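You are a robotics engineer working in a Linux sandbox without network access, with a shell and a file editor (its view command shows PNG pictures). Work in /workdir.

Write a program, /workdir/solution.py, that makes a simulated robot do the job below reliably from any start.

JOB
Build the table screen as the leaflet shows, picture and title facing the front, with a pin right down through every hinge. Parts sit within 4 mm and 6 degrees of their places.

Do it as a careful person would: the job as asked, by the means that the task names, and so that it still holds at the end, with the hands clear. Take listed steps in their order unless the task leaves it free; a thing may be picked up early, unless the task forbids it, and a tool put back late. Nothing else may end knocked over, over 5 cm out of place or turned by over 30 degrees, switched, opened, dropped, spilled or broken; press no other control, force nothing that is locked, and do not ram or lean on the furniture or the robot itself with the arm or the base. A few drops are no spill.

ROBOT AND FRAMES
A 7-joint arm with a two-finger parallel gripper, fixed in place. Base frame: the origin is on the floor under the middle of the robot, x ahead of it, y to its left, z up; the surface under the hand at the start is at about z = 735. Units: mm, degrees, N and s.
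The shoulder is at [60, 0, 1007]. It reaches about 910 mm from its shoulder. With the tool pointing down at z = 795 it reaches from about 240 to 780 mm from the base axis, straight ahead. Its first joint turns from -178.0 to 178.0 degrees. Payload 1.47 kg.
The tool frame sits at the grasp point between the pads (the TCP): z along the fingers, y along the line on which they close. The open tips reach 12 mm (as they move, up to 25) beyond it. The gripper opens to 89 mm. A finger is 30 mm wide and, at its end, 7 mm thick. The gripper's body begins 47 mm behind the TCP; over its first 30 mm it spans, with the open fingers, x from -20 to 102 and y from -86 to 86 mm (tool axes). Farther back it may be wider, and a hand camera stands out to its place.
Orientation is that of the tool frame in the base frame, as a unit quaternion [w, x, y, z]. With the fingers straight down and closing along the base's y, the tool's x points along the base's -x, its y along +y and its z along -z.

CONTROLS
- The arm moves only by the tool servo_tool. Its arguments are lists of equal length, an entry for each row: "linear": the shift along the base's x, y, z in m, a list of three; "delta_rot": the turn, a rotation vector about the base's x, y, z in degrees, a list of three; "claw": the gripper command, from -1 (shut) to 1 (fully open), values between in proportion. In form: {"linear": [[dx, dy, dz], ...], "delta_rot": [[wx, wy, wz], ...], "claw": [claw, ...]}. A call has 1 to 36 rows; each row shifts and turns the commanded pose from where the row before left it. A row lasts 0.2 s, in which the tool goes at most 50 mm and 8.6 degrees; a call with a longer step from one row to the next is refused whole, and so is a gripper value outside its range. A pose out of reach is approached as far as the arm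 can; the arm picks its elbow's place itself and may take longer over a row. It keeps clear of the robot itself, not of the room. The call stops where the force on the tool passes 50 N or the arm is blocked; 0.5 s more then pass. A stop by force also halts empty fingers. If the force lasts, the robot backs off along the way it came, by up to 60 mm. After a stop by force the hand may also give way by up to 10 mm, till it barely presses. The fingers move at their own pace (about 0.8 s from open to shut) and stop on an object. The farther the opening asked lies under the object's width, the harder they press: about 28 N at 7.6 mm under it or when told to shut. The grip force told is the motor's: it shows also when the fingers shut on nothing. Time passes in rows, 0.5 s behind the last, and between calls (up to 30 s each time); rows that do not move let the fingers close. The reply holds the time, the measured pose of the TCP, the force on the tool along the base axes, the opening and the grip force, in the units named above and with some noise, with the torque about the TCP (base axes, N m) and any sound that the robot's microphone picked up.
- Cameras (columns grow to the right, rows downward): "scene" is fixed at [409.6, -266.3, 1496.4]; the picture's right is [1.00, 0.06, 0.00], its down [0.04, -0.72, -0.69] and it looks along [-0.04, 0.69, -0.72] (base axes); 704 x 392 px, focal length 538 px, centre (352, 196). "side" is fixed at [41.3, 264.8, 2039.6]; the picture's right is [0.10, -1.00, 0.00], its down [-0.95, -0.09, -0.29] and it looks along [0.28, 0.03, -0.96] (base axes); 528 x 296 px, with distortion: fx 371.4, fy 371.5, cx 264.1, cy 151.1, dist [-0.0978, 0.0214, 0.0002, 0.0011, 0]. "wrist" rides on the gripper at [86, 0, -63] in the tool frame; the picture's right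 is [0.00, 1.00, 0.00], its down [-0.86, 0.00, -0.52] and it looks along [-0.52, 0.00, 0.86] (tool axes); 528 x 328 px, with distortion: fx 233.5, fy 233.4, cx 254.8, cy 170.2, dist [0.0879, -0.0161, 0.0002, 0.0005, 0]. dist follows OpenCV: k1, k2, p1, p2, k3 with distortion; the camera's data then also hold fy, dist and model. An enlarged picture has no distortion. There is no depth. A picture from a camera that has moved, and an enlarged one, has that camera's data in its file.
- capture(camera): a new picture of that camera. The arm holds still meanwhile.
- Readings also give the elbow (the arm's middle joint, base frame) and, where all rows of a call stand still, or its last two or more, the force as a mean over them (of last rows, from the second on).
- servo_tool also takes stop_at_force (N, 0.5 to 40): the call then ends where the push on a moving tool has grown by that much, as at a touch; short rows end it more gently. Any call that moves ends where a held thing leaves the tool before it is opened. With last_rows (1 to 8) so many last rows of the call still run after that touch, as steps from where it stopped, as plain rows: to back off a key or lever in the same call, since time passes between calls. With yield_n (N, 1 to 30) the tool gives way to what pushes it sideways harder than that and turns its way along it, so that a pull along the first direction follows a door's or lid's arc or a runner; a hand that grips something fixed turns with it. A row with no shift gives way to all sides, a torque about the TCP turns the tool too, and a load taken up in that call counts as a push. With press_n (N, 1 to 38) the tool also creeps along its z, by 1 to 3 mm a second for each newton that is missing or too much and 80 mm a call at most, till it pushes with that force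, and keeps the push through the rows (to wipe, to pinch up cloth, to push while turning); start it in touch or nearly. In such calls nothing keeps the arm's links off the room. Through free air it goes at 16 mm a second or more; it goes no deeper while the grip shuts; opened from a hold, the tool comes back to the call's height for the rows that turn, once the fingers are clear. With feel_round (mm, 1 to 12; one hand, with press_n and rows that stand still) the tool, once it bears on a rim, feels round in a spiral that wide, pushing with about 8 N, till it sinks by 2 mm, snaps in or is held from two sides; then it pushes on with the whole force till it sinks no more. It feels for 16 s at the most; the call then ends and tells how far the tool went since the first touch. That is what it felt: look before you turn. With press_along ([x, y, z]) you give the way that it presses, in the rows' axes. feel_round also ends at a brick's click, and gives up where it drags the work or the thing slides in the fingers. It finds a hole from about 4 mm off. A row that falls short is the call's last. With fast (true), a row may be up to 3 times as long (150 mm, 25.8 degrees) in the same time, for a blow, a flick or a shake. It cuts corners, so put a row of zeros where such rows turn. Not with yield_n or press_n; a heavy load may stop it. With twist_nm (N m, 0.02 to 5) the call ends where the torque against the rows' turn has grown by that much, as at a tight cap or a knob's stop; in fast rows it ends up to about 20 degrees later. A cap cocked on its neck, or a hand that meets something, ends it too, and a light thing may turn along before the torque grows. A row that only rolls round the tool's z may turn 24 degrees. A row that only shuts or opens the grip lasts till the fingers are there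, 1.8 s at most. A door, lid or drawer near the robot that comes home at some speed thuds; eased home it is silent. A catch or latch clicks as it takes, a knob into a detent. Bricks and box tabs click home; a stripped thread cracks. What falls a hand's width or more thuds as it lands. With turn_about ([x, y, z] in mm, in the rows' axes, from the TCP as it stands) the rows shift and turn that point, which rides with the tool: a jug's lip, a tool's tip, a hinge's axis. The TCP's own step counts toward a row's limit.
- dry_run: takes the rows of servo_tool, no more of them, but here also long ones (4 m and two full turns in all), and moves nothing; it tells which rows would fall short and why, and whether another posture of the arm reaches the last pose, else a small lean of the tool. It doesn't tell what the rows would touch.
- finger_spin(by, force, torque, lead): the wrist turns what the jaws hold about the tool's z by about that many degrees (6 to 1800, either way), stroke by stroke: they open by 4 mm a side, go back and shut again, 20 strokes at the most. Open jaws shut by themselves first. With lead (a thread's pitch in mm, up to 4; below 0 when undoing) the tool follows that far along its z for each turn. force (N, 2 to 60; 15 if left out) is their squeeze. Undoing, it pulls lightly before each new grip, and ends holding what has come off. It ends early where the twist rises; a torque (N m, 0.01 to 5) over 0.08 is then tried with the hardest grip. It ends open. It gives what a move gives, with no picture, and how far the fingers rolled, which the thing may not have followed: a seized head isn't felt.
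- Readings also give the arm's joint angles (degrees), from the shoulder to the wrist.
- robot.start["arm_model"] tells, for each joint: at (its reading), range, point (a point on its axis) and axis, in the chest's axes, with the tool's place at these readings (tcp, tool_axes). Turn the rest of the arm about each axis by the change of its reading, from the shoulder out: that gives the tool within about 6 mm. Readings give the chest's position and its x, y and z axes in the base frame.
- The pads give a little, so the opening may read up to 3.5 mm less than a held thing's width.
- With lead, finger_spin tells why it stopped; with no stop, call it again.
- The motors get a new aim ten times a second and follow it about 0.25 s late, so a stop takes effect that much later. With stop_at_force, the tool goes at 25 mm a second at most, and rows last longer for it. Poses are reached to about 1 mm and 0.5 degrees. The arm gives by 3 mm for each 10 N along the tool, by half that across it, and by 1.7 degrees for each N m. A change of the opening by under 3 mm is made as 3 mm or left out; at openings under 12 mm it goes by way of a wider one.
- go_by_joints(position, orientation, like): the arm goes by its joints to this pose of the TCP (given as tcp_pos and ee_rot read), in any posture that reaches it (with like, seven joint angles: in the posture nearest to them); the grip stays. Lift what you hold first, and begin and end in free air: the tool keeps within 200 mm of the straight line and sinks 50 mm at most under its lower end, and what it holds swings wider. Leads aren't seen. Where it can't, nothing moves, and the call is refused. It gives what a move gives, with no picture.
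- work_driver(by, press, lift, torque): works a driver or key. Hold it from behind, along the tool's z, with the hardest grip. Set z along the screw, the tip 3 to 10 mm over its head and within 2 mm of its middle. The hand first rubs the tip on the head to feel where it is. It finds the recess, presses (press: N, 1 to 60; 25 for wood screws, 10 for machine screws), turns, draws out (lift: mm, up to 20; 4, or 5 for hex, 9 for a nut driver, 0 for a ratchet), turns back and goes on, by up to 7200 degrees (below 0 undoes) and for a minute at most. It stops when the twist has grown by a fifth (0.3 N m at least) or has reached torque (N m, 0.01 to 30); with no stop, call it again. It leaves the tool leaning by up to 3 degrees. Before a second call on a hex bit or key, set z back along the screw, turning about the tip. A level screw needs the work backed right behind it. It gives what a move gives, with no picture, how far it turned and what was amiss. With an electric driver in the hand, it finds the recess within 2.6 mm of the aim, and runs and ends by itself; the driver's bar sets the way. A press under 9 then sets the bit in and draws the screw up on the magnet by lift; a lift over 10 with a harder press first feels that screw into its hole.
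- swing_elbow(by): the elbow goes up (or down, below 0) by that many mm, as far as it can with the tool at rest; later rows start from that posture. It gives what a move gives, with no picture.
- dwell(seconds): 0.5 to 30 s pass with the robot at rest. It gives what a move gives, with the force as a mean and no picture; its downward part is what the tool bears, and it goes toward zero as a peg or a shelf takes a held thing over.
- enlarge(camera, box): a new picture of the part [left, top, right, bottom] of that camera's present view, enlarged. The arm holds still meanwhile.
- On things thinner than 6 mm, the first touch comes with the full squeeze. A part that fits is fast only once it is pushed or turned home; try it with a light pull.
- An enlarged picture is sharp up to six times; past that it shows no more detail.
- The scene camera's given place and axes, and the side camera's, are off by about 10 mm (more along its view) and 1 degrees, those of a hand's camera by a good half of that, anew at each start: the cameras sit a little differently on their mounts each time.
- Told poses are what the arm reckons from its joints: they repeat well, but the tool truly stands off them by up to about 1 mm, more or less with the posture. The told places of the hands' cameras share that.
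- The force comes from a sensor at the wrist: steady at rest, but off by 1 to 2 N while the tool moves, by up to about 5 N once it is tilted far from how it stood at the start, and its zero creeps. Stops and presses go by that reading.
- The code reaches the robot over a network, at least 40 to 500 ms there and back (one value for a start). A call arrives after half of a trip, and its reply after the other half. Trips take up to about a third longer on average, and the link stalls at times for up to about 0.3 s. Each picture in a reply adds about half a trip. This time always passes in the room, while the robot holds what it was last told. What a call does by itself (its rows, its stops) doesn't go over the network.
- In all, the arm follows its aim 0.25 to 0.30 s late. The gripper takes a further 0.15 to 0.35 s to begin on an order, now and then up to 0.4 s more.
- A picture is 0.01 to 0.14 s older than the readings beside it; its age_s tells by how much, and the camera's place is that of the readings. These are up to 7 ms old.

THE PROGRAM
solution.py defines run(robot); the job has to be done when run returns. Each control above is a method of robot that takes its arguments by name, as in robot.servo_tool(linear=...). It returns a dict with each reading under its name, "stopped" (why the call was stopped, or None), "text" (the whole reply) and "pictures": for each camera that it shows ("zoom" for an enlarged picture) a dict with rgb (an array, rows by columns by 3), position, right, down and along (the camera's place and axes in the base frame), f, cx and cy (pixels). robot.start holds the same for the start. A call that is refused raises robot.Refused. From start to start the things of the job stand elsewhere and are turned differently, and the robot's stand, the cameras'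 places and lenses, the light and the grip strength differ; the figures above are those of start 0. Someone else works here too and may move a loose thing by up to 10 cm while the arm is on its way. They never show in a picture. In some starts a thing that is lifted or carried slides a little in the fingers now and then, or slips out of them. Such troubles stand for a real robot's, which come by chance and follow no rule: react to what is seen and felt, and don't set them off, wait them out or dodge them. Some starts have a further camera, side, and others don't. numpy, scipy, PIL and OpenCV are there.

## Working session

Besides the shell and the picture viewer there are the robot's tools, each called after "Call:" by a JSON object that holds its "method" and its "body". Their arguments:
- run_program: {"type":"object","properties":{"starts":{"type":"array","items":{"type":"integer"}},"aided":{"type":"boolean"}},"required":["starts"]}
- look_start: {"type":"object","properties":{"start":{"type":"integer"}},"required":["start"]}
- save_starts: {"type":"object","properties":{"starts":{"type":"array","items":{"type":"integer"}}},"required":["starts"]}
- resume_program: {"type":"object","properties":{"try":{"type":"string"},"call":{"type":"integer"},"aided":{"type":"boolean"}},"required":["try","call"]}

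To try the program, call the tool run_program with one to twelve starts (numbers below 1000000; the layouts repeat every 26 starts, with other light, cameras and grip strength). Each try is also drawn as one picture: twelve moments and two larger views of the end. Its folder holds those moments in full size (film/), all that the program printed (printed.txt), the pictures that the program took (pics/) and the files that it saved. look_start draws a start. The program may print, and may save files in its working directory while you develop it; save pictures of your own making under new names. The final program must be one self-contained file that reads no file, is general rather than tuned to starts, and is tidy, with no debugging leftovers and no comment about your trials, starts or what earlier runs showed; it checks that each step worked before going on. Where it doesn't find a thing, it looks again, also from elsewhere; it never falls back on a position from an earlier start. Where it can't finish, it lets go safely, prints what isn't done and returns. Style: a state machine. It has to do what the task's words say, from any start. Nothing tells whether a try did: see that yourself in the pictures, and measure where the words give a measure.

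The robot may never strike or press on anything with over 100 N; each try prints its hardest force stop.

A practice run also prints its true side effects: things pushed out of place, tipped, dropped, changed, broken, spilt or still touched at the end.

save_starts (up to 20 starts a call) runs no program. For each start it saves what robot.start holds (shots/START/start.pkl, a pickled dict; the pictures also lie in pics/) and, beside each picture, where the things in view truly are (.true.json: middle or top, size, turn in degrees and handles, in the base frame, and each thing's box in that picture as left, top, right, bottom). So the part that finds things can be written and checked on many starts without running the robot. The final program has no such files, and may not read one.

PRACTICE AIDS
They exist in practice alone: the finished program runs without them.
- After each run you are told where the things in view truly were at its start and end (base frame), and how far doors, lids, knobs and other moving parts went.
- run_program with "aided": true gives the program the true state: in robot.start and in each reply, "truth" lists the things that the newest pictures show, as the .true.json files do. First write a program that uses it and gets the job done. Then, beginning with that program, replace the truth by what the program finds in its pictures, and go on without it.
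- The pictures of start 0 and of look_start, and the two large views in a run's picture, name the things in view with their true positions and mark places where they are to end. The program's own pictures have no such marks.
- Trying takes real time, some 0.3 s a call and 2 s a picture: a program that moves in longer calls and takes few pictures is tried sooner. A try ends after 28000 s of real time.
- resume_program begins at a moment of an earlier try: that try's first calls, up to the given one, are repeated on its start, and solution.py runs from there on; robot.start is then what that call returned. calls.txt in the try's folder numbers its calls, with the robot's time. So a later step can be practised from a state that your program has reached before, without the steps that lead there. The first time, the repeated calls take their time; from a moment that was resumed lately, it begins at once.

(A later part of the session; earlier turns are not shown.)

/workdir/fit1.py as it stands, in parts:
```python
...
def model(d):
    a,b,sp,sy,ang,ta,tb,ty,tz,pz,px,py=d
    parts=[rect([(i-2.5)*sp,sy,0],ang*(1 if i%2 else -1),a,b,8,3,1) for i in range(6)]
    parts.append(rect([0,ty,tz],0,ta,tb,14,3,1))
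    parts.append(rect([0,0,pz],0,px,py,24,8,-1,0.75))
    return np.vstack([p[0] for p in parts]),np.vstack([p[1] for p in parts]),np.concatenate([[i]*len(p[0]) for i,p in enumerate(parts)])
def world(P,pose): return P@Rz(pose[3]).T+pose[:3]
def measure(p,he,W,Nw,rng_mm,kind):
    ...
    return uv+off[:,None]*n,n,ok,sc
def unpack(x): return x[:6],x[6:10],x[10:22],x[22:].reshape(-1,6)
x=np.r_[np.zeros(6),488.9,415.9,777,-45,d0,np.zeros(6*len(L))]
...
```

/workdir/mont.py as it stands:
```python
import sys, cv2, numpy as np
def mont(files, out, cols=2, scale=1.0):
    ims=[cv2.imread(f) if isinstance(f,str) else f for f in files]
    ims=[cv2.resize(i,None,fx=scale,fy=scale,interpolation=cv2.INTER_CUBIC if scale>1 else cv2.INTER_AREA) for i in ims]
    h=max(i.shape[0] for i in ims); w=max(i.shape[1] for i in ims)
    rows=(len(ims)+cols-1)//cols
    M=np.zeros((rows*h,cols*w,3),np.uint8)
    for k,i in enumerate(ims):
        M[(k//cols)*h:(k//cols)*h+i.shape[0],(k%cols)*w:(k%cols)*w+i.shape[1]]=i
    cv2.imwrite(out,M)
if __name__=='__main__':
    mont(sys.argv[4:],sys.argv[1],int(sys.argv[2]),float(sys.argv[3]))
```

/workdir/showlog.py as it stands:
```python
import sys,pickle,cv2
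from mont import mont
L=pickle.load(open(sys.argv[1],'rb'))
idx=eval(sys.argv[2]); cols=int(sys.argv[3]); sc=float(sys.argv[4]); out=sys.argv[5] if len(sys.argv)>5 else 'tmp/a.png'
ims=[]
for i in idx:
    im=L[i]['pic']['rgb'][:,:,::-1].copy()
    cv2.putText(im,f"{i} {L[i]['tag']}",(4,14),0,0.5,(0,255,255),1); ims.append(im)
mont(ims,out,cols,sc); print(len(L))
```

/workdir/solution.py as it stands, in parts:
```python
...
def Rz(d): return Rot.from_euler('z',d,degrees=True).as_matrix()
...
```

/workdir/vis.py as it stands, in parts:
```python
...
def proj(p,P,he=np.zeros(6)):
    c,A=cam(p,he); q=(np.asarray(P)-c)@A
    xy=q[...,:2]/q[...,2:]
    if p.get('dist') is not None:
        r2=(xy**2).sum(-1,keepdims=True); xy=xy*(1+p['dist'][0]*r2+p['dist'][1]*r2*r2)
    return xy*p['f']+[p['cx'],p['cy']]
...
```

Call:
{"method": "run_program", "body": {"starts": [2,3,4,5,6,7], "aided": true}}

```text
start 2: the program ran to its end; ended at 517 s after 292 calls; force stops 0; side effects: none; picture: runs/010_start2/film.png
truly, at the start (base frame, mm): purple screen leaf middle [563.0, 130.0, 803.0], turned -45.0 degrees; blue screen leaf middle [210.0, 603.0, 803.0], turned -45.0 degrees; teal screen leaf middle [680.0, 133.0, 803.0], turned -45.0 degrees; green screen leaf middle [334.0, 607.0, 803.0], turned -45.0 degrees; orange screen leaf middle [206.0, 486.0, 803.0], turned -45.0 degrees; red screen leaf middle [677.0, 263.0, 803.0], turned -45.0 degrees; hinge pin middle [268.0, 392.0, 797.0], turned -45.0 degrees; hinge pin middle [295.0, 366.0, 797.0], turned -45.0 degrees; hinge pin middle [322.0, 339.0, 797.0], turned -45.0 degrees; hinge pin middle [349.0, 312.0, 797.0], turned -45.0 degrees; hinge pin middle [375.0, 285.0, 797.0], turned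 -45.0 degrees; title plate middle [461.0, 211.0, 759.0], turned -45.0 degrees; screen board middle [450.0, 377.0, 782.0], turned -45.0 degrees; slate plinth middle [489.0, 416.0, 762.0], turned -45.0 degrees
truly, at the end (base frame, mm): purple screen leaf middle [410.0, 510.0, 821.0], turned -70.0 degrees; blue screen leaf middle [444.0, 478.0, 821.0], turned -20.0 degrees; teal screen leaf middle [480.0, 442.0, 821.0], turned -70.0 degrees; green screen leaf middle [516.0, 406.0, 821.0], turned -19.0 degrees; orange screen leaf middle [552.0, 370.0, 821.0], turned -70.0 degrees; red screen leaf middle [583.0, 336.0, 821.0], turned -20.0 degrees; hinge pin middle [561.0, 344.0, 845.0], turned -49.0 degrees; hinge pin middle [542.0, 397.0, 845.0], turned -40.0 degrees; hinge pin middle [490.0, 415.0, 845.0], turned -46.0 degrees; hinge pin middle [471.0, 468.0, 845.0], turned -45.0 degrees; hinge pin middle [417.0, 487.0, 845.0], turned -45.0 degrees; title plate middle [466.0, 393.0, 777.0], turned -45.0 degrees; slate plinth middle [489.0, 416.0, 762.0], turned -45.0 degrees; screen board middle [450.0, 377.0, 782.0], turned -45.0 degrees; screen leaflet middle [645.0, 620.0, 868.0], turned -52.0 degrees

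start 3: the program ran to its end; ended at 541 s after 292 calls; force stops 0; side effects: none; picture: runs/010_start3/film.png
truly, at the start (base frame, mm): purple screen leaf middle [528.0, 165.0, 803.0], turned -45.0 degrees; blue screen leaf middle [175.0, 639.0, 803.0], turned -45.0 degrees; teal screen leaf middle [645.0, 168.0, 803.0], turned -45.0 degrees; green screen leaf middle [298.0, 642.0, 803.0], turned -45.0 degrees; orange screen leaf middle [171.0, 522.0, 803.0], turned -45.0 degrees; red screen leaf middle [642.0, 299.0, 803.0], turned -45.0 degrees; hinge pin middle [233.0, 428.0, 797.0], turned -45.0 degrees; hinge pin middle [260.0, 401.0, 797.0], turned -45.0 degrees; hinge pin middle [286.0, 374.0, 797.0], turned -45.0 degrees; hinge pin middle [313.0, 347.0, 797.0], turned -45.0 degrees; hinge pin middle [340.0, 320.0, 797.0], turned -45.0 degrees; title plate middle [426.0, 246.0, 759.0], turned -45.0 degrees; screen board middle [415.0, 412.0, 782.0], turned -45.0 degrees; slate plinth middle [454.0, 451.0, 762.0], turned -45.0 degrees
truly, at the end (base frame, mm): purple screen leaf middle [374.0, 545.0, 821.0], turned -70.0 degrees; blue screen leaf middle [409.0, 514.0, 821.0], turned -20.0 degrees; teal screen leaf middle [444.0, 478.0, 821.0], turned -70.0 degrees; green screen leaf middle [481.0, 442.0, 821.0], turned -20.0 degrees; orange screen leaf middle [517.0, 406.0, 821.0], turned -70.0 degrees; red screen leaf middle [548.0, 372.0, 821.0], turned -20.0 degrees; hinge pin middle [527.0, 380.0, 845.0], turned -45.0 degrees; hinge pin middle [507.0, 432.0, 845.0], turned -46.0 degrees; hinge pin middle [454.0, 451.0, 845.0], turned -45.0 degrees; hinge pin middle [435.0, 504.0, 845.0], turned -45.0 degrees; hinge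 pin middle [382.0, 524.0, 845.0], turned -45.0 degrees; title plate middle [431.0, 428.0, 777.0], turned -46.0 degrees; slate plinth middle [454.0, 451.0, 762.0], turned -45.0 degrees; screen board middle [415.0, 412.0, 782.0], turned -45.0 degrees; screen leaflet middle [641.0, 633.0, 868.0], turned -44.0 degrees

start 4: the program ran to its end; ended at 540 s after 293 calls; force stops 0; side effects: none; picture: runs/010_start4/film.png
truly, at the start (base frame, mm): purple screen leaf middle [599.0, 94.0, 803.0], turned -45.0 degrees; blue screen leaf middle [245.0, 568.0, 803.0], turned -45.0 degrees; teal screen leaf middle [716.0, 98.0, 803.0], turned -45.0 degrees; green screen leaf middle [369.0, 571.0, 803.0], turned -45.0 degrees; orange screen leaf middle [242.0, 451.0, 803.0], turned -45.0 degrees; red screen leaf middle [712.0, 228.0, 803.0], turned -45.0 degrees; hinge pin middle [303.0, 357.0, 797.0], turned -45.0 degrees; hinge pin middle [330.0, 330.0, 797.0], turned -45.0 degrees; hinge pin middle [357.0, 303.0, 797.0], turned -45.0 degrees; hinge pin middle [384.0, 276.0, 797.0], turned -45.0 degrees; hinge pin middle [411.0, 250.0, 797.0], turned -45.0 degrees; title plate middle [496.0, 175.0, 759.0], turned -45.0 degrees
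truly, at the end (base frame, mm): purple screen leaf middle [445.0, 475.0, 821.0], turned -70.0 degrees; blue screen leaf middle [480.0, 443.0, 821.0], turned -20.0 degrees; teal screen leaf middle [515.0, 407.0, 821.0], turned -70.0 degrees; green screen leaf middle [551.0, 371.0, 821.0], turned -20.0 degrees; orange screen leaf middle [587.0, 335.0, 821.0], turned -70.0 degrees; red screen leaf middle [619.0, 301.0, 821.0], turned -20.0 degrees; hinge pin middle [597.0, 309.0, 845.0], turned -45.0 degrees; hinge pin middle [578.0, 362.0, 845.0], turned -35.0 degrees; hinge pin middle [525.0, 381.0, 845.0], turned -45.0 degrees; hinge pin middle [506.0, 433.0, 845.0], turned -45.0 degrees; hinge pin middle [454.0, 452.0, 845.0], turned -45.0 degrees; title plate middle [501.0, 358.0, 777.0], turned -45.0 degrees; slate plinth middle [525.0, 380.0, 762.0], turned -45.0 degrees; screen board middle [486.0, 342.0, 782.0], turned -45.0 degrees; screen leaflet middle [688.0, 557.0, 868.0], turned -40.0 degrees

start 5: the program crashed; ended at 206 s after 109 calls; force stops 0; side effects: none; picture: runs/010_start5/film.png
truly, at the start (base frame, mm): purple screen leaf middle [599.0, 165.0, 803.0], turned -45.0 degrees; blue screen leaf middle [245.0, 639.0, 803.0], turned -45.0 degrees; teal screen leaf middle [716.0, 168.0, 803.0], turned -45.0 degrees; green screen leaf middle [369.0, 642.0, 803.0], turned -45.0 degrees; orange screen leaf middle [242.0, 522.0, 803.0], turned -45.0 degrees; red screen leaf middle [712.0, 299.0, 803.0], turned -45.0 degrees; hinge pin middle [303.0, 428.0, 797.0], turned -45.0 degrees; hinge pin middle [330.0, 401.0, 797.0], turned -45.0 degrees; hinge pin middle [357.0, 374.0, 797.0], turned -45.0 degrees; hinge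 pin middle [384.0, 347.0, 797.0], turned -45.0 degrees; hinge pin middle [411.0, 320.0, 797.0], turned -45.0 degrees; title plate middle [496.0, 246.0, 759.0], turned -45.0 degrees; screen board middle [486.0, 412.0, 782.0], turned -45.0 degrees; slate plinth middle [525.0, 451.0, 762.0], turned -45.0 degrees
truly, at the end (base frame, mm): purple screen leaf middle [445.0, 545.0, 821.0], turned -70.0 degrees; blue screen leaf middle [479.0, 514.0, 821.0], turned -20.0 degrees; teal screen leaf middle [515.0, 478.0, 821.0], turned -70.0 degrees; green screen leaf middle [369.0, 642.0, 803.0], turned -45.0 degrees; orange screen leaf middle [242.0, 522.0, 803.0], turned -45.0 degrees; red screen leaf middle [712.0, 299.0, 803.0], turned -45.0 degrees; hinge pin middle [303.0, 428.0, 797.0], turned -45.0 degrees; hinge pin middle [330.0, 401.0, 797.0], turned -45.0 degrees; hinge pin middle [357.0, 374.0, 797.0], turned -45.0 degrees; hinge pin middle [384.0, 347.0, 797.0], turned -45.0 degrees; hinge pin middle [411.0, 320.0, 797.0], turned -45.0 degrees; title plate middle [496.0, 246.0, 759.0], turned -45.0 degrees; slate plinth middle [525.0, 451.0, 762.0], turned -45.0 degrees; screen board middle [486.0, 412.0, 782.0], turned -45.0 degrees; screen leaflet middle [673.0, 640.0, 868.0], turned -42.0 degrees
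Traceback (most recent call last):
  File "solution.py", line 68, in run
    try: job(robot,a)
         ~~~^^^^^^^^^
  File "solution.py", line 91, in job
    a.go(b(x,y,150),by+side); a.move(b(x,y,115),step=10); a.grip(0); f0=a.F
    ~~~~^^^^^^^^^^^^^^^^^^^^
  File "solution.py", line 45, in go
    if p[2]<z: s.move(p,step=step)
               ~~~~~~^^^^^^^^^^^^^
  File "solution.py", line 29, in move
    s.take(s.r.servo_tool(linear=lin[k:k+36],delta_rot=rot[k:k+36],claw=[s.claw]*len(lin[k:k+36]),**kw))
           ~~~~~~~~~~~~~~^^^^^^^^^^^^^^^^^^^^^^^^^^^^^^^^^^^^^^^^^^^^^^^^^^^^^^^^^^^^^^^^^^^^^^^^^^^^^^
Refused: row 1 steps farther than a row can; nothing moved

start 6: the program ran to its end; ended at 573 s after 291 calls; force stops 0; side effects: none; picture: runs/010_start6/film.png
truly, at the start (base frame, mm): purple screen leaf middle [563.0, 59.0, 803.0], turned -45.0 degrees; blue screen leaf middle [210.0, 532.0, 803.0], turned -45.0 degrees; teal screen leaf middle [680.0, 62.0, 803.0], turned -45.0 degrees; green screen leaf middle [334.0, 536.0, 803.0], turned -45.0 degrees; orange screen leaf middle [206.0, 416.0, 803.0], turned -45.0 degrees; red screen leaf middle [677.0, 193.0, 803.0], turned -45.0 degrees; hinge pin middle [268.0, 322.0, 797.0], turned -45.0 degrees; hinge pin middle [295.0, 295.0, 797.0], turned -45.0 degrees; hinge pin middle [322.0, 268.0, 797.0], turned -45.0 degrees; hinge pin middle [349.0, 241.0, 797.0], turned -45.0 degrees; hinge pin middle [375.0, 214.0, 797.0], turned -45.0 degrees; title plate middle [461.0, 140.0, 759.0], turned -45.0 degrees; slate plinth middle [489.0, 345.0, 762.0], turned -45.0 degrees; screen board middle [450.0, 306.0, 782.0], turned -45.0 degrees; screen leaflet middle [636.0,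 548.0, 868.0], turned -39.0 degrees
truly, at the end (base frame, mm): purple screen leaf middle [410.0, 439.0, 821.0], turned -70.0 degrees; blue screen leaf middle [444.0, 408.0, 821.0], turned -20.0 degrees; teal screen leaf middle [480.0, 372.0, 821.0], turned -69.0 degrees; green screen leaf middle [499.0, 328.0, 827.0], turned -25.0 degrees; orange screen leaf middle [550.0, 289.0, 825.0], turned -69.0 degrees; red screen leaf middle [584.0, 266.0, 821.0], turned -20.0 degrees; hinge pin middle [562.0, 274.0, 845.0], turned -45.0 degrees; hinge pin middle [505.0, 471.0, 750.0], turned -3.0 degrees; hinge pin middle [491.0, 346.0, 845.0], turned -44.0 degrees; hinge pin middle [470.0, 398.0, 845.0], turned -38.0 degrees; hinge pin middle [417.0, 417.0, 845.0], turned -45.0 degrees; title plate middle [466.0, 322.0, 777.0], turned -45.0 degrees; slate plinth middle [489.0, 345.0, 762.0], turned -45.0 degrees; screen board middle [450.0, 306.0, 782.0], turned -45.0 degrees; screen leaflet middle [636.0, 548.0, 868.0], turned -39.0 degrees

start 7: the program ran to its end; ended at 546 s after 292 calls; force stops 0; side effects: none; picture: runs/010_start7/film.png
truly, at the start (base frame, mm): purple screen leaf middle [563.0, 130.0, 803.0], turned -45.0 degrees; blue screen leaf middle [210.0, 603.0, 803.0], turned -45.0 degrees; teal screen leaf middle [680.0, 133.0, 803.0], turned -45.0 degrees; green screen leaf middle [334.0, 607.0, 803.0], turned -45.0 degrees; orange screen leaf middle [206.0, 486.0, 803.0], turned -45.0 degrees; red screen leaf middle [677.0, 263.0, 803.0], turned -45.0 degrees; hinge pin middle [268.0, 392.0, 797.0], turned -45.0 degrees; hinge pin middle [295.0, 366.0, 797.0], turned -45.0 degrees; hinge pin middle [322.0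, 339.0, 797.0], turned -45.0 degrees; hinge pin middle [349.0, 312.0, 797.0], turned -45.0 degrees; hinge pin middle [375.0, 285.0, 797.0], turned -45.0 degrees; title plate middle [461.0, 211.0, 759.0], turned -45.0 degrees; screen board middle [450.0, 377.0, 782.0], turned -45.0 degrees; slate plinth middle [489.0, 416.0, 762.0], turned -45.0 degrees; screen leaflet middle [639.0, 591.0, 868.0], turned -41.0 degrees
truly, at the end (base frame, mm): purple screen leaf middle [410.0, 510.0, 821.0], turned -70.0 degrees; blue screen leaf middle [444.0, 478.0, 821.0], turned -20.0 degrees; teal screen leaf middle [480.0, 443.0, 821.0], turned -69.0 degrees; green screen leaf middle [516.0, 407.0, 821.0], turned -20.0 degrees; orange screen leaf middle [552.0, 371.0, 821.0], turned -70.0 degrees; red screen leaf middle [584.0, 336.0, 821.0], turned -20.0 degrees; hinge pin middle [562.0, 344.0, 845.0], turned -47.0 degrees; hinge pin middle [542.0, 397.0, 845.0], turned -42.0 degrees; hinge pin middle [490.0, 416.0, 845.0], turned -44.0 degrees; hinge pin middle [470.0, 468.0, 845.0], turned -44.0 degrees; hinge pin middle [417.0, 488.0, 845.0], turned -45.0 degrees; title plate middle [466.0, 393.0, 777.0], turned -45.0 degrees; slate plinth middle [489.0, 416.0, 762.0], turned -45.0 degrees; screen board middle [450.0, 377.0, 782.0], turned -45.0 degrees; screen leaflet middle [639.0, 591.0, 868.0], turned -41.0 degrees
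```

```bash
cd /workdir; for d in runs/01[0-9]_start*; do echo == $d; grep -E "LOST|MOVED|TEXT|STOP|END|in hand|placed" $d/notes.txt | sed -e 's/stopped in row.*was ask//' | cut -c1-130 | awk '/placed/ && /, 0\)\]/ {next} {print}' | grep -v END | sed -e 's/weight \[[^]]*\]//' -e 's/\[(\[[0-9., ]*\],/(/' ; done | grep -E "==|LOST|MOVED|TEXT|placed|STOP"
```

```text
== runs/010_start2
    placed ( -70.0, 4)]
    placed ( -20.0, 4)]
== runs/010_start3
   STOP/short 221.3 22.5 0.5  [ 0.3  0.1 -1.1] [76.3, 61.7, -37.1, 21.8, 33.0, 100.2, 108.6]
   TEXT 221.3 ['out of reach, approached as far as the arm can: row 6 (row 6: the arm is stretched; short by 16.0 mm and 0.0 degre
   STOP/short 534.5 2.5 0.3  [-0.1 -0.7  0.5] [102.6, 39.7, -55.1, 117.5, 56.8, 33.9, 146.7]
== runs/010_start4
   STOP/short 233.0 6.7 0.3  [-0.3 -0.1  0.2] [61.9, 36.8, -33.4, 85.3, 21.7, 64.4, 44.3]
   STOP/short 278.3 8.2 0.2  [ 0.  -0.4  0.6] [53.9, 37.8, -29.5, 82.1, 19.4, 65.2, 91.1]
   STOP/short 310.9 45.3 0.5  [ 0.1 -0.4 -1. ] [18.3, 60.8, 3.6, 24.3, -3.6, 94.9, -115.5]
   TEXT 310.9 ['out of reach, approached as far as the arm can: row 5 (row 5: the arm is stretched; short by 21.0 mm and 0.0 degre
== runs/010_start5
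   STOP/short 198.0 31.9 19.0  [-0.6  0.1 -0.9] [61.8, 63.3, 3.9, 23.5, -6.4, 89.5, 37.3]
   TEXT 198.0 ['out of reach, approached as far as the arm can: row 23 (row 23: the arm is stretched; short by 5.0 mm and 2.0 degr
   STOP/short 205.7 14.7 13.6  [-0.5  0.1 -0.7] [65.7, 62.6, -8.5, 26.1, 7.5, 91.4, 120.7]
   TEXT 205.7 ['out of reach, approached as far as the arm can: row 5 (row 5: the arm is stretched; short by 8.0 mm and 7.0 degree
== runs/010_start6
   STOP/short 242.9 5.2 0.5  [-1.9 -0.5  7.3] [47.9, 22.9, -14.0, 98.4, 6.5, 59.3, 51.9]
   STOP/short 245.6 6.1 0.9  [ 1.1 -0.8 12.4] [48.6, 22.1, -14.1, 99.7, 5.4, 58.2, 52.6]
   STOP/short 247.8 23.3 0.3 e [ 0.3 -0.4  0.5] [48.2, 22.5, -13.7, 99.1, 6.1, 58.8, 52.3]
    placed ( -18.0, 10)]
   STOP/short 294.1 14.4 0.5  [0.2 0.  0.8] [43.5, 24.6, -14.5, 97.8, 7.4, 58.1, 96.5]
    placed ( -70.0, 12)]
   STOP/short 341.3 4.3 0.3  [ 0.  -0.4  0.5] [7.8, 29.3, 22.9, 93.9, -12.5, 59.3, -125.6]
   STOP/short 562.1 10.7 0.6  [ 0.5 -0.3 -0.5] [29.5, 13.3, 8.5, 132.9, -0.6, 18.4, 173.1]
   STOP/short 564.9 25.5 0.5 e [ 0.  -0.8 -0.2] [29.4, 13.5, 8.6, 132.7, -0.2, 18.6, 172.5]
== runs/010_start7
```

```bash
cd /workdir && sed -i 's/^L=pickle.load(open(sys.argv\[1\],.rb.))/L=pickle.load(open(sys.argv[1],"rb")); L=L["log"] if isinstance(L,dict) else L/' showlog.py; for s in 2 6; do cut -c1-140 runs/010_start$s/notes.txt | grep -v END | head -32; done; for s in 3 4 7; do grep -E "in hand" runs/010_start$s/notes.txt | sed -e 's/.*in hand//' -e 's/\[(.*,//' | tr '\n' ' '; echo; done; python3 - <<'EOF'
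import pickle
L=pickle.load(open('/workdir/runs/010_start6/log.pkl','rb'))['log']; print([(i,l['tag']) for i,l in enumerate(L)])
EOF
```

```text
board [450.31617192 376.86585236 747.        ]
purple t 86.3 weight [ 0.3  0.1 -1.2] gap 4.8 in hand [ 5.1  0.3 59.1] [([412.0, 503.0, 839.0], -70.0, 0)]
    in [-0.4 -0.2 -1. ] [-0.3 -0.5  2.5]
    rest [-0.5 -0.4 -1.7] [ 0.2  0.3 -0.1] [0.04, 0.01, 0.02]
    placed [([410.0, 510.0, 821.0], -70.0, 0)]
blue t 130.7 weight [-0.4 -0.5 -1.6] gap 4.8 in hand [-0.1  0.9 58.7] [([449.0, 475.0, 840.0], -20.0, 0)]
    in [ 0.4  0.1 -1.1] [-0.6  0.2  3.9]
    rest [ 0.4  0.4 -1.2] [-0.4 -1.4 -1.3] [0.05, -0.01, 0.0]
    placed [([444.0, 478.0, 821.0], -20.0, 0)]
teal t 173.9 weight [-0.3  0.1 -1.4] gap 4.8 in hand [ 0.4  0.5 58.7] [([482.0, 436.0, 839.0], -70.0, 0)]
    in [-0.1 -0.3 -1.1] [0.8 0.7 0.9]
    rest [-0.  -0.5 -2.4] [ 0.  -0.6  0.1] [-0.02, -0.05, 0.01]
    placed [([484.0, 443.0, 821.0], -70.0, 4)]
green t 218.3 weight [-0.1 -0.2 -1.3] gap 4.8 in hand [ 0.2  0.3 59.3] [([521.0, 404.0, 839.0], -20.0, 0)]
    in [ 0.4 -0.7 -0.9] [-1.1 -0.4  4.6]
    rest [ 0.3 -0.6 -0.9] [-0.4 -0.1 -1.5] [-0.12, -0.01, 0.01]
    placed [([514.0, 403.0, 821.0], -20.0, 4)]
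orange t 261.8 weight [-0.2 -0.1 -1.6] gap 4.8 in hand [ 0.1  0.9 58.9] [([553.0, 365.0, 839.0], -70.0, 1)]
    in [-0.1 -0.2 -1.1] [0.2 0.9 1.3]
    rest [ 0.2 -0.4 -2.1] [-0.6 -0.4  0.1] [-0.03, 0.02, 0.01]
    placed [([552.0, 370.0, 821.0], -70.0, 0)]
red t 304.6 weight [ 0.2 -0.1 -1.4] gap 4.8 in hand [ 4.4  0.  59.2] [([589.0, 334.0, 838.0], -20.0, 0)]
    in [-0.4  0.7 -1.1] [-1.3 -0.5  4.2]
    rest [-0.4  0.7 -1.1] [-0.  -0.1 -1.3] [-0.03, 0.05, 0.0]
    placed [([583.0, 336.0, 821.0], -20.0, 0)]
pin 0 t 344.8 gap 14.8 in hand [[-0.2, -0.3, 59.0, 0]]
    in [ -0.3  -0.5 -27.6] [-0.7 -0.4  3.1]
pin 1 t 373.6 gap 14.8 in hand [[0.5, -0.3, 59.3, 0]]
    in [  0.2  -0.5 -28.3] [-0.6  0.2  4.6]
pin 2 t 402.9 gap 14.8 in hand [[0.5, -0.3, 59.8, 0]]
    in [ -0.3  -0.6 -28.5] [-1.  -0.3  4.7]
pin 3 t 433.1 gap 14.8 in hand [[-0.4, 0.4, 60.2, 0]]
board [450.31617192 306.15156665 747.        ]
purple t 95.2 weight [ 0.   0.3 -1.1] gap 4.8 in hand [ 4.8 -0.1 59.1] [([412.0, 433.0, 839.0], -70.0, 0)]
    in [ 0.3 -0.6 -1.2] [-0.3  0.1  1.3]
    rest [ 0.3 -0.7 -1.9] [0.1 0.3 0.3] [0.0, 0.1, 0.0]
    placed [([410.0, 439.0, 821.0], -70.0, 0)]
blue t 144.6 weight [-0.5 -0.4 -1.6] gap 4.8 in hand [-0.6  0.3 58.2] [([449.0, 405.0, 839.0], -20.0, 0)]
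    in [ 0.8 -0.3 -1. ] [0.3 0.1 0.8]
    rest [ 0.3 -0.3 -2.6] [ 0.4 -0.1 -0.1] [0.01, 0.07, 0.01]
    placed [([444.0, 408.0, 821.0], -20.0, 0)]
teal t 193.3 weight [ 0.2  0.3 -1.1] gap 4.8 in hand [ 0.7  0.  58.3] [([482.0, 365.0, 839.0], -70.0, 0)]
    in [-0.7 -0.5 -1. ] [-0.5 -0.5  4.8]
    rest [-0.7 -0.4 -1. ] [-0.1 -0.2 -1.5] [0.01, 0.06, 0.01]
    placed [([480.0, 371.0, 821.0], -70.0, 0)]
   STOP/short 242.9 5.2 0.5  [-1.9 -0.5  7.3] [47.9, 22.9, -14.0, 98.4, 6.5, 59.3, 51.9]
green t 242.9 weight [ 0.1  0.  -1.7] gap 4.8 in hand [-1.1  0.6 70. ] [([521.0, 335.0, 833.0], -20.0, 1)]
   STOP/short 245.6 6.1 0.9  [ 1.1 -0.8 12.4] [48.6, 22.1, -14.1, 99.7, 5.4, 58.2, 52.6]
   STOP/short 247.8 23.3 0.3 stopped in row 7: the force on the tool changed by as much as was aske [ 0.3 -0.4  0.5] [48.2, 22.5, -13.7, 99.
    in [  1.4  -2.4 -22.6] [ -0.8   0.4 -11.9]
    rest [  1.3  -2.3 -22.6] [-0.5 -0.2 12.3] [-0.05, 0.1, 0.0]
    placed [([513.0, 334.0, 831.0], -18.0, 10)]
orange t 289.1 weight [-0.3 -0.3 -1.5] gap 4.8 in hand [-0.3  0.5 58.6] [([553.0, 294.0, 839.0], -70.0, 0)]
   STOP/short 294.1 14.4 0.5 stopped in row 11: the force on the tool changed by as much as was ask [0.2 0.  0.8] [43.5, 24.6, -14.5, 97.8, 
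    in [  0.6  -1.  -13.9] [-0.7  0.1  2. ]
    rest [ -0.2  -0.4 -14.3] [-0.1 -0.3 -2.5] [0.03, 0.04, -0.01]
    placed [([555.0, 290.0, 825.0], -70.0, 12)]
red t 335.0 weight [ 0.6  0.  -1.5] gap 4.8 in hand [ 3.7  0.1 59.5] [([590.0, 263.0, 839.0], -20.0, 0)]
   STOP/short 341.3 4.3 0.3 stopped in row 16: the force on the tool changed by as much as was ask [ 0.  -0.4  0.5] [7.8, 29.3, 22.9, 93.9, 
    in [ 0.4  0.5 -3.8] [-0.4 -0.4  1.9]
    rest [ 0.6  0.3 -4.2] [0.5 0.9 0.4] [0.07, 0.15, 0.0]
    placed [([584.0, 265.0, 821.0], -20.0, 0)]
pin 0 t 380.0 gap 14.8 in hand [[-0.3, -0.1, 58.7, 1]]
    in [ -0.4  -0.6 -28.2] [-1.1 -0.1  4.9]
 [ 4.5 -0.2 59.2]  0)]  [-0.8 -0.3 59.6]  0)]  [-0.7 -0.5 58.6]  0)]  [ 0.3 -0.3 58.3]  0)]  [ 0.2  0.  58.8]  0)]  [ 4.4  0.3 59.4]  0)]  [[-0.7, -0.4, 59.1, 0]]  [[-0.3, 0.2, 59.0, 0]]  [[0.4, -0.5, 58.4, 0]]  [[0.1, -0.4, 59.0, 0]]  [[0.5, -0.1, 60.1, 0]] 
 [ 3.3 -0.5 58.8]  0)]  [ 1.  -0.6 59.2]  1)]  [ 0.1 -0.7 59.2]  0)]  [ 1.4 -0.5 63.8]  0)]  [ 0.3  0.3 59. ]  0)]  [ 4.4  0.7 59.3]  0)]  [[0.1, -0.7, 60.1, 0]]  [[-0.0, -0.7, 58.6, 0]]  [[0.5, -0.2, 59.0, 0]]  [[0.0, -0.7, 58.6, 1]]  [[-0.3, 0.2, 59.1, 0]] 
 [ 4.5 -0.3 59.2]  0)]  [-0.8  0.2 58.9]  0)]  [ 0.3  0.3 58.5]  0)]  [-0.2 -0.2 58.6]  0)]  [-0.2 -0.1 58.8]  0)]  [ 3.9 -0.3 59.8]  0)]  [[0.1, -0.7, 59.2, 1]]  [[0.3, 0.5, 59.0, 0]]  [[-0.3, -0.3, 58.7, 1]]  [[-0.9, 0.1, 58.6, 0]]  [[-0.3, 0.5, 59.1, 0]] 
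[(0, 'cal'), (1, 'wide'), (2, 'cal'), (3, 'cal'), (4, 'cal'), (5, 'cal'), (6, 'cal'), (7, 'cal'), (8, 'wide'), (9, 'survey'), (10, 'survey'), (11, 'survey'), (12, 'survey'), (13, 'purple back'), (14, 'purple front'), (15, 'purple grasp'), (16, 'purple hover'), (17, 'purple placed'), (18, 'blue back'), (19, 'blue front'), (20, 'blue grasp'), (21, 'blue hover'), (22, 'blue placed'), (23, 'teal back'), (24, 'teal front'), (25, 'teal grasp'), (26, 'teal hover'), (27, 'teal placed'), (28, 'green back'), (29, 'green front'), (30, 'green grasp'), (31, 'green hover'), (32, 'green slid'), (33, 'green placed'), (34, 'orange back'), (35, 'orange front'), (36, 'orange grasp'), (37, 'orange hover'), (38, 'orange placed'), (39, 'red back'), (40, 'red front'), (41, 'red grasp'), (42, 'red hover'), (43, 'red placed'), (44, 'bore'), (45, 'pin'), (46, 'pin grasp'), (47, 'pin hover'), (48, 'pin placed'), (49, 'bore'), (50, 'pin'), (51, 'pin grasp'), (52, 'pin hover'), (53, 'pin placed'), (54, 'bore'), (55, 'pin'), (56, 'pin grasp'), (57, 'pin hover'), (58, 'pin placed'), (59, 'bore'), (60, 'pin'), (61, 'pin grasp'), (62, 'pin hover'), (63, 'pin placed'), (64, 'bore'), (65, 'pin'), (66, 'pin grasp'), (67, 'pin hover'), (68, 'pin placed'), (69, 'title'), (70, 'title'), (71, 'title grasp'), (72, 'title grasp'), (73, 'title hover'), (74, 'title hover'), (75, 'title placed'), (76, 'end')]
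```

```bash
cd /workdir && python3 - <<'EOF'
import pickle,cv2
from mont import mont
ims=[]
for d,idx in (('010_start2',(1,9,12)),('010_start4',(8,10,11)),('010_start6',(1,9,12)),('010_start7',(8,10,11))):
    L=pickle.load(open(f'runs/{d}/log.pkl','rb'))['log']
    ims+=[L[i]['pic']['rgb'][:,:,::-1] for i in idx]
mont(ims,'tmp/a.png',3)
EOF
```

```text
(no output)
```

View /workdir/tmp/a.png

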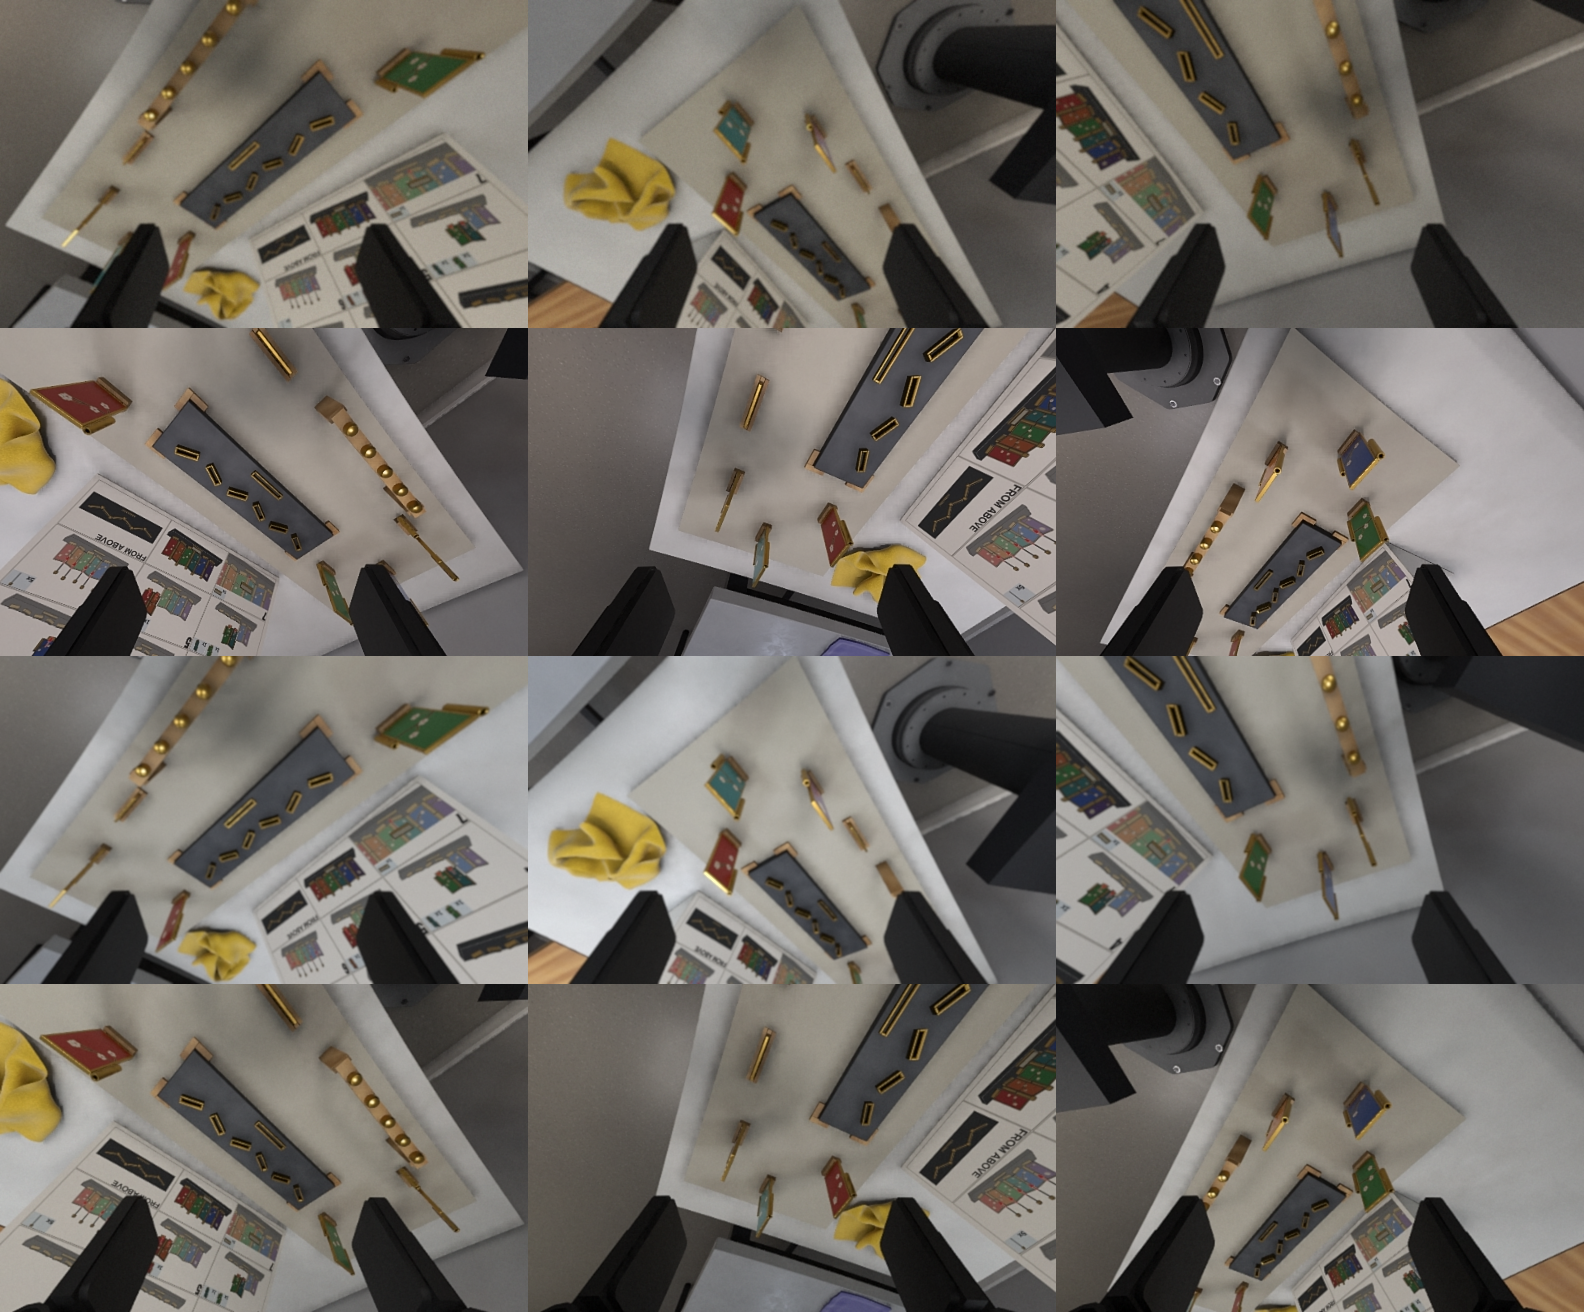

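```bash
mkdir -p /workdir/src && cd /workdir && cat > src/10_geometry.py <<'EOF'
"""Builds the table screen: six leaves into the plinth, five hinge pins, the title plate.

Lengths are in mm and angles in degrees.  Every part has a frame with x along its width,
y toward its back and z up.  The hand camera is calibrated on the plinth, and all places
come from fitting the parts' shapes to its pictures.
"""
from dataclasses import dataclass, field

import cv2
import numpy as np
from scipy.ndimage import map_coordinates
from scipy.optimize import least_squares
from scipy.spatial.transform import Rotation

EX, EY, EZ = np.eye(3)


# ---------------------------------------------------------------- geometry

def turn(vector):
    return Rotation.from_rotvec(np.asarray(vector, float), degrees=True).as_matrix()


def turn_vector(matrix):
    return Rotation.from_matrix(matrix).as_rotvec(degrees=True)


def unit(v):
    return v / np.maximum(np.linalg.norm(v, axis=-1, keepdims=True), 1e-9)


def heading(v):
    return float(np.degrees(np.arctan2(v[1], v[0])))


def toward(angle):
    return turn(angle * EZ) @ EX


def wrap(angle):
    return (angle + 180) % 360 - 180


def grid(*axes):
    return np.stack(np.meshgrid(*axes, indexing="ij"), -1).reshape(-1, len(axes)).astype(float)


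def span(reach, step):
    return np.arange(-round(reach / step), round(reach / step) + 1) * float(step)


class Pose:
    """A rigid placement.  Calling it maps points out of its own frame."""

    def __init__(self, p=(0, 0, 0), R=np.eye(3)):
        self.p, self.R = np.array(p, float), np.array(R, float)

    def __call__(self, points):
        return np.asarray(points, float) @ self.R.T + self.p

    def __matmul__(self, other):
        return Pose(self(other.p), self.R @ other.R)

    def inverse(self):
        return Pose(-self.R.T @ self.p, self.R.T)

    def shifted(self, by):
        return Pose(self.p + by, self.R)

    def nudged(self, step, pivot=np.zeros(3)):
        """Shifted by step[:3] and turned by step[3:] about pivot, all in its own frame."""
        R = turn(step[3:])
        return self @ Pose(step[:3] + pivot - R @ pivot, R)

    @property
    def yaw(self):
        return heading(self.R[:, 0])

    @property
    def tilt(self):
        return float(np.degrees(np.arccos(np.clip(self.R[2, 2], -1, 1))))
EOF
cat > dev.py <<'EOF'
import glob,pickle,sys,os,time
import numpy as np, cv2
from mont import mont
def build(out='solution.py',extra=''):
    s='\n\n'.join(open(f).read().rstrip('\n')+'\n' for f in sorted(glob.glob('/workdir/src/*.py')))
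    if out: open(out,'w').write(s+extra)
    return s
def lib():
    import types
    m=types.ModuleType('sol'); sys.modules['sol']=m
    open('/workdir/tmp/sol_built.py','w').write(build(None))
    exec(compile(build(None),'/workdir/tmp/sol_built.py','exec'),m.__dict__); return m
EOF
cat > colstat.py <<'EOF'
exec(open('fit1.py').read().split('def unpack')[0].replace("L=[l","0 and [l"))
import glob
d=np.array([17.1,5.64,50.72,12,25,33.1,5.09,-33,-5,-13,169.7,45.8]); P,N,kind=model(d)
out={}
for run in sorted(glob.glob('runs/009_*')+glob.glob('runs/010_*')):
    D=pickle.load(open(run+'/log.pkl','rb')); L=[l['pic'] for l in D['log'] if l['tag']=='cal']
    tp=[t for t in D['start']['truth'] if t['name']=='title plate'][0]
    c=np.array(tp['centre'])+Rz(-45)@[-125,165,0]; x=np.r_[np.zeros(6),c[0],c[1],777,-45]
    # coarse per-view shift
    obs=[]
    for p in L:
        g=gaussian_filter(p['rgb'][...,0].astype(float)-p['rgb'][...,2],1.5); uv=proj(p,world(P-N*1.2,x[6:])[kind<7]); uo=proj(p,world(P+N*3,x[6:])[kind<7])
        best=max(((map_coordinates(g,(uv+[a,b]).T[::-1],order=0)-map_coordinates(g,(uo+[a,b]).T[::-1],order=0)).sum(),a,b) for a in range(-30,31,1) for b in range(-30,31,1))
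        obs.append(uv+best[1:])
    x=least_squares(lambda x:np.r_[np.concatenate([(proj(p,world(P-N*1.2,x[6:])[kind<7],x[:6])-o).mean(0) for p,o in zip(L,obs)]),x[:6]*[.1,.1,.1,1,1,1],x[9]+45,(x[8]-777)],x).x
    for rng in (3,2,1.2,0.8):
        M=[measure(p,x[:6],world(P,x[6:]),N@Rz(x[9]).T,rng,kind) for p in L]
        r=least_squares(lambda x:np.concatenate([(((proj(p,world(P,x[6:]),x[:6])-m[0])*m[1]).sum(1))[m[2]] for p,m in zip(L,M)]),x,loss='soft_l1',f_scale=0.5); x=r.x
    print(run,np.round(x,2),'truth',np.round(c,1),np.median(np.abs(r.fun)).round(2)); out[run]=x
pickle.dump(out,open('tmp/cal.pkl','wb'))
EOF
python3 colstat.py 2>&1 | tr -s ' \n' ' ' | sed 's/runs/\nruns/g'; python3 - <<'EOF'
import pickle,cv2
from mont import mont
ims=[]
for d,idx in (('010_start2',(14,27,16,42)),('010_start4',(35,45,47,44)),('010_start6',(31,70,73,75))):
    L=pickle.load(open(f'/workdir/runs/{d}/log.pkl','rb'))['log']
    ims+=[L[i]['pic']['rgb'][:,:,::-1] for i in idx]
mont(ims,'/workdir/tmp/a.png',4,0.85)
EOF
```

```text
runs/009_start1 [-7.3700e+00 3.8500e+00 -3.7400e+00 -2.6000e-01 -0.0000e+00 7.1000e-01 4.8843e+02 4.1541e+02 7.7658e+02 -4.5270e+01] truth [489.3 416.1 759. ] 0.27 
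runs/010_start2 [-1.6300e+00 2.3000e-01 -4.1000e-01 -1.6000e-01 -4.5000e-01 4.0000e-01 4.8909e+02 4.1555e+02 7.7657e+02 -4.5460e+01] truth [489.3 416.1 759. ] 0.42 
runs/010_start3 [ 3.3400e+00 -3.6700e+00 3.5600e+00 1.3000e-01 -2.8000e-01 3.5000e-01 4.5396e+02 4.5062e+02 7.7676e+02 -4.5440e+01] truth [454.3 451.1 759. ] 0.29 
runs/010_start4 [ 3.8900e+00 -3.3200e+00 8.2300e+00 -4.0000e-01 3.0000e-02 6.6000e-01 5.2444e+02 3.8055e+02 7.7652e+02 -4.5300e+01] truth [524.3 380.1 759. ] 0.22 
runs/010_start5 [-5.9800e+00 -4.3300e+00 -4.4400e+00 1.6000e-01 -2.6000e-01 -3.6000e-01 5.2539e+02 4.5074e+02 7.7669e+02 -4.5110e+01] truth [524.3 451.1 759. ] 0.18 
runs/010_start6 [ 6.8000e-01 -3.6000e-01 1.0900e+01 2.8000e-01 2.8000e-01 -1.0000e-02 4.8935e+02 3.4569e+02 7.7622e+02 -4.5140e+01] truth [489.3 345.1 759. ] 0.33 
runs/010_start7 [ 6.9000e-01 5.4500e+00 3.9700e+00 -4.0000e-01 -4.0000e-01 -2.6000e-01 4.8995e+02 4.1669e+02 7.7662e+02 -4.5070e+01] truth [489.3 416.1 759. ] 0.17 
```

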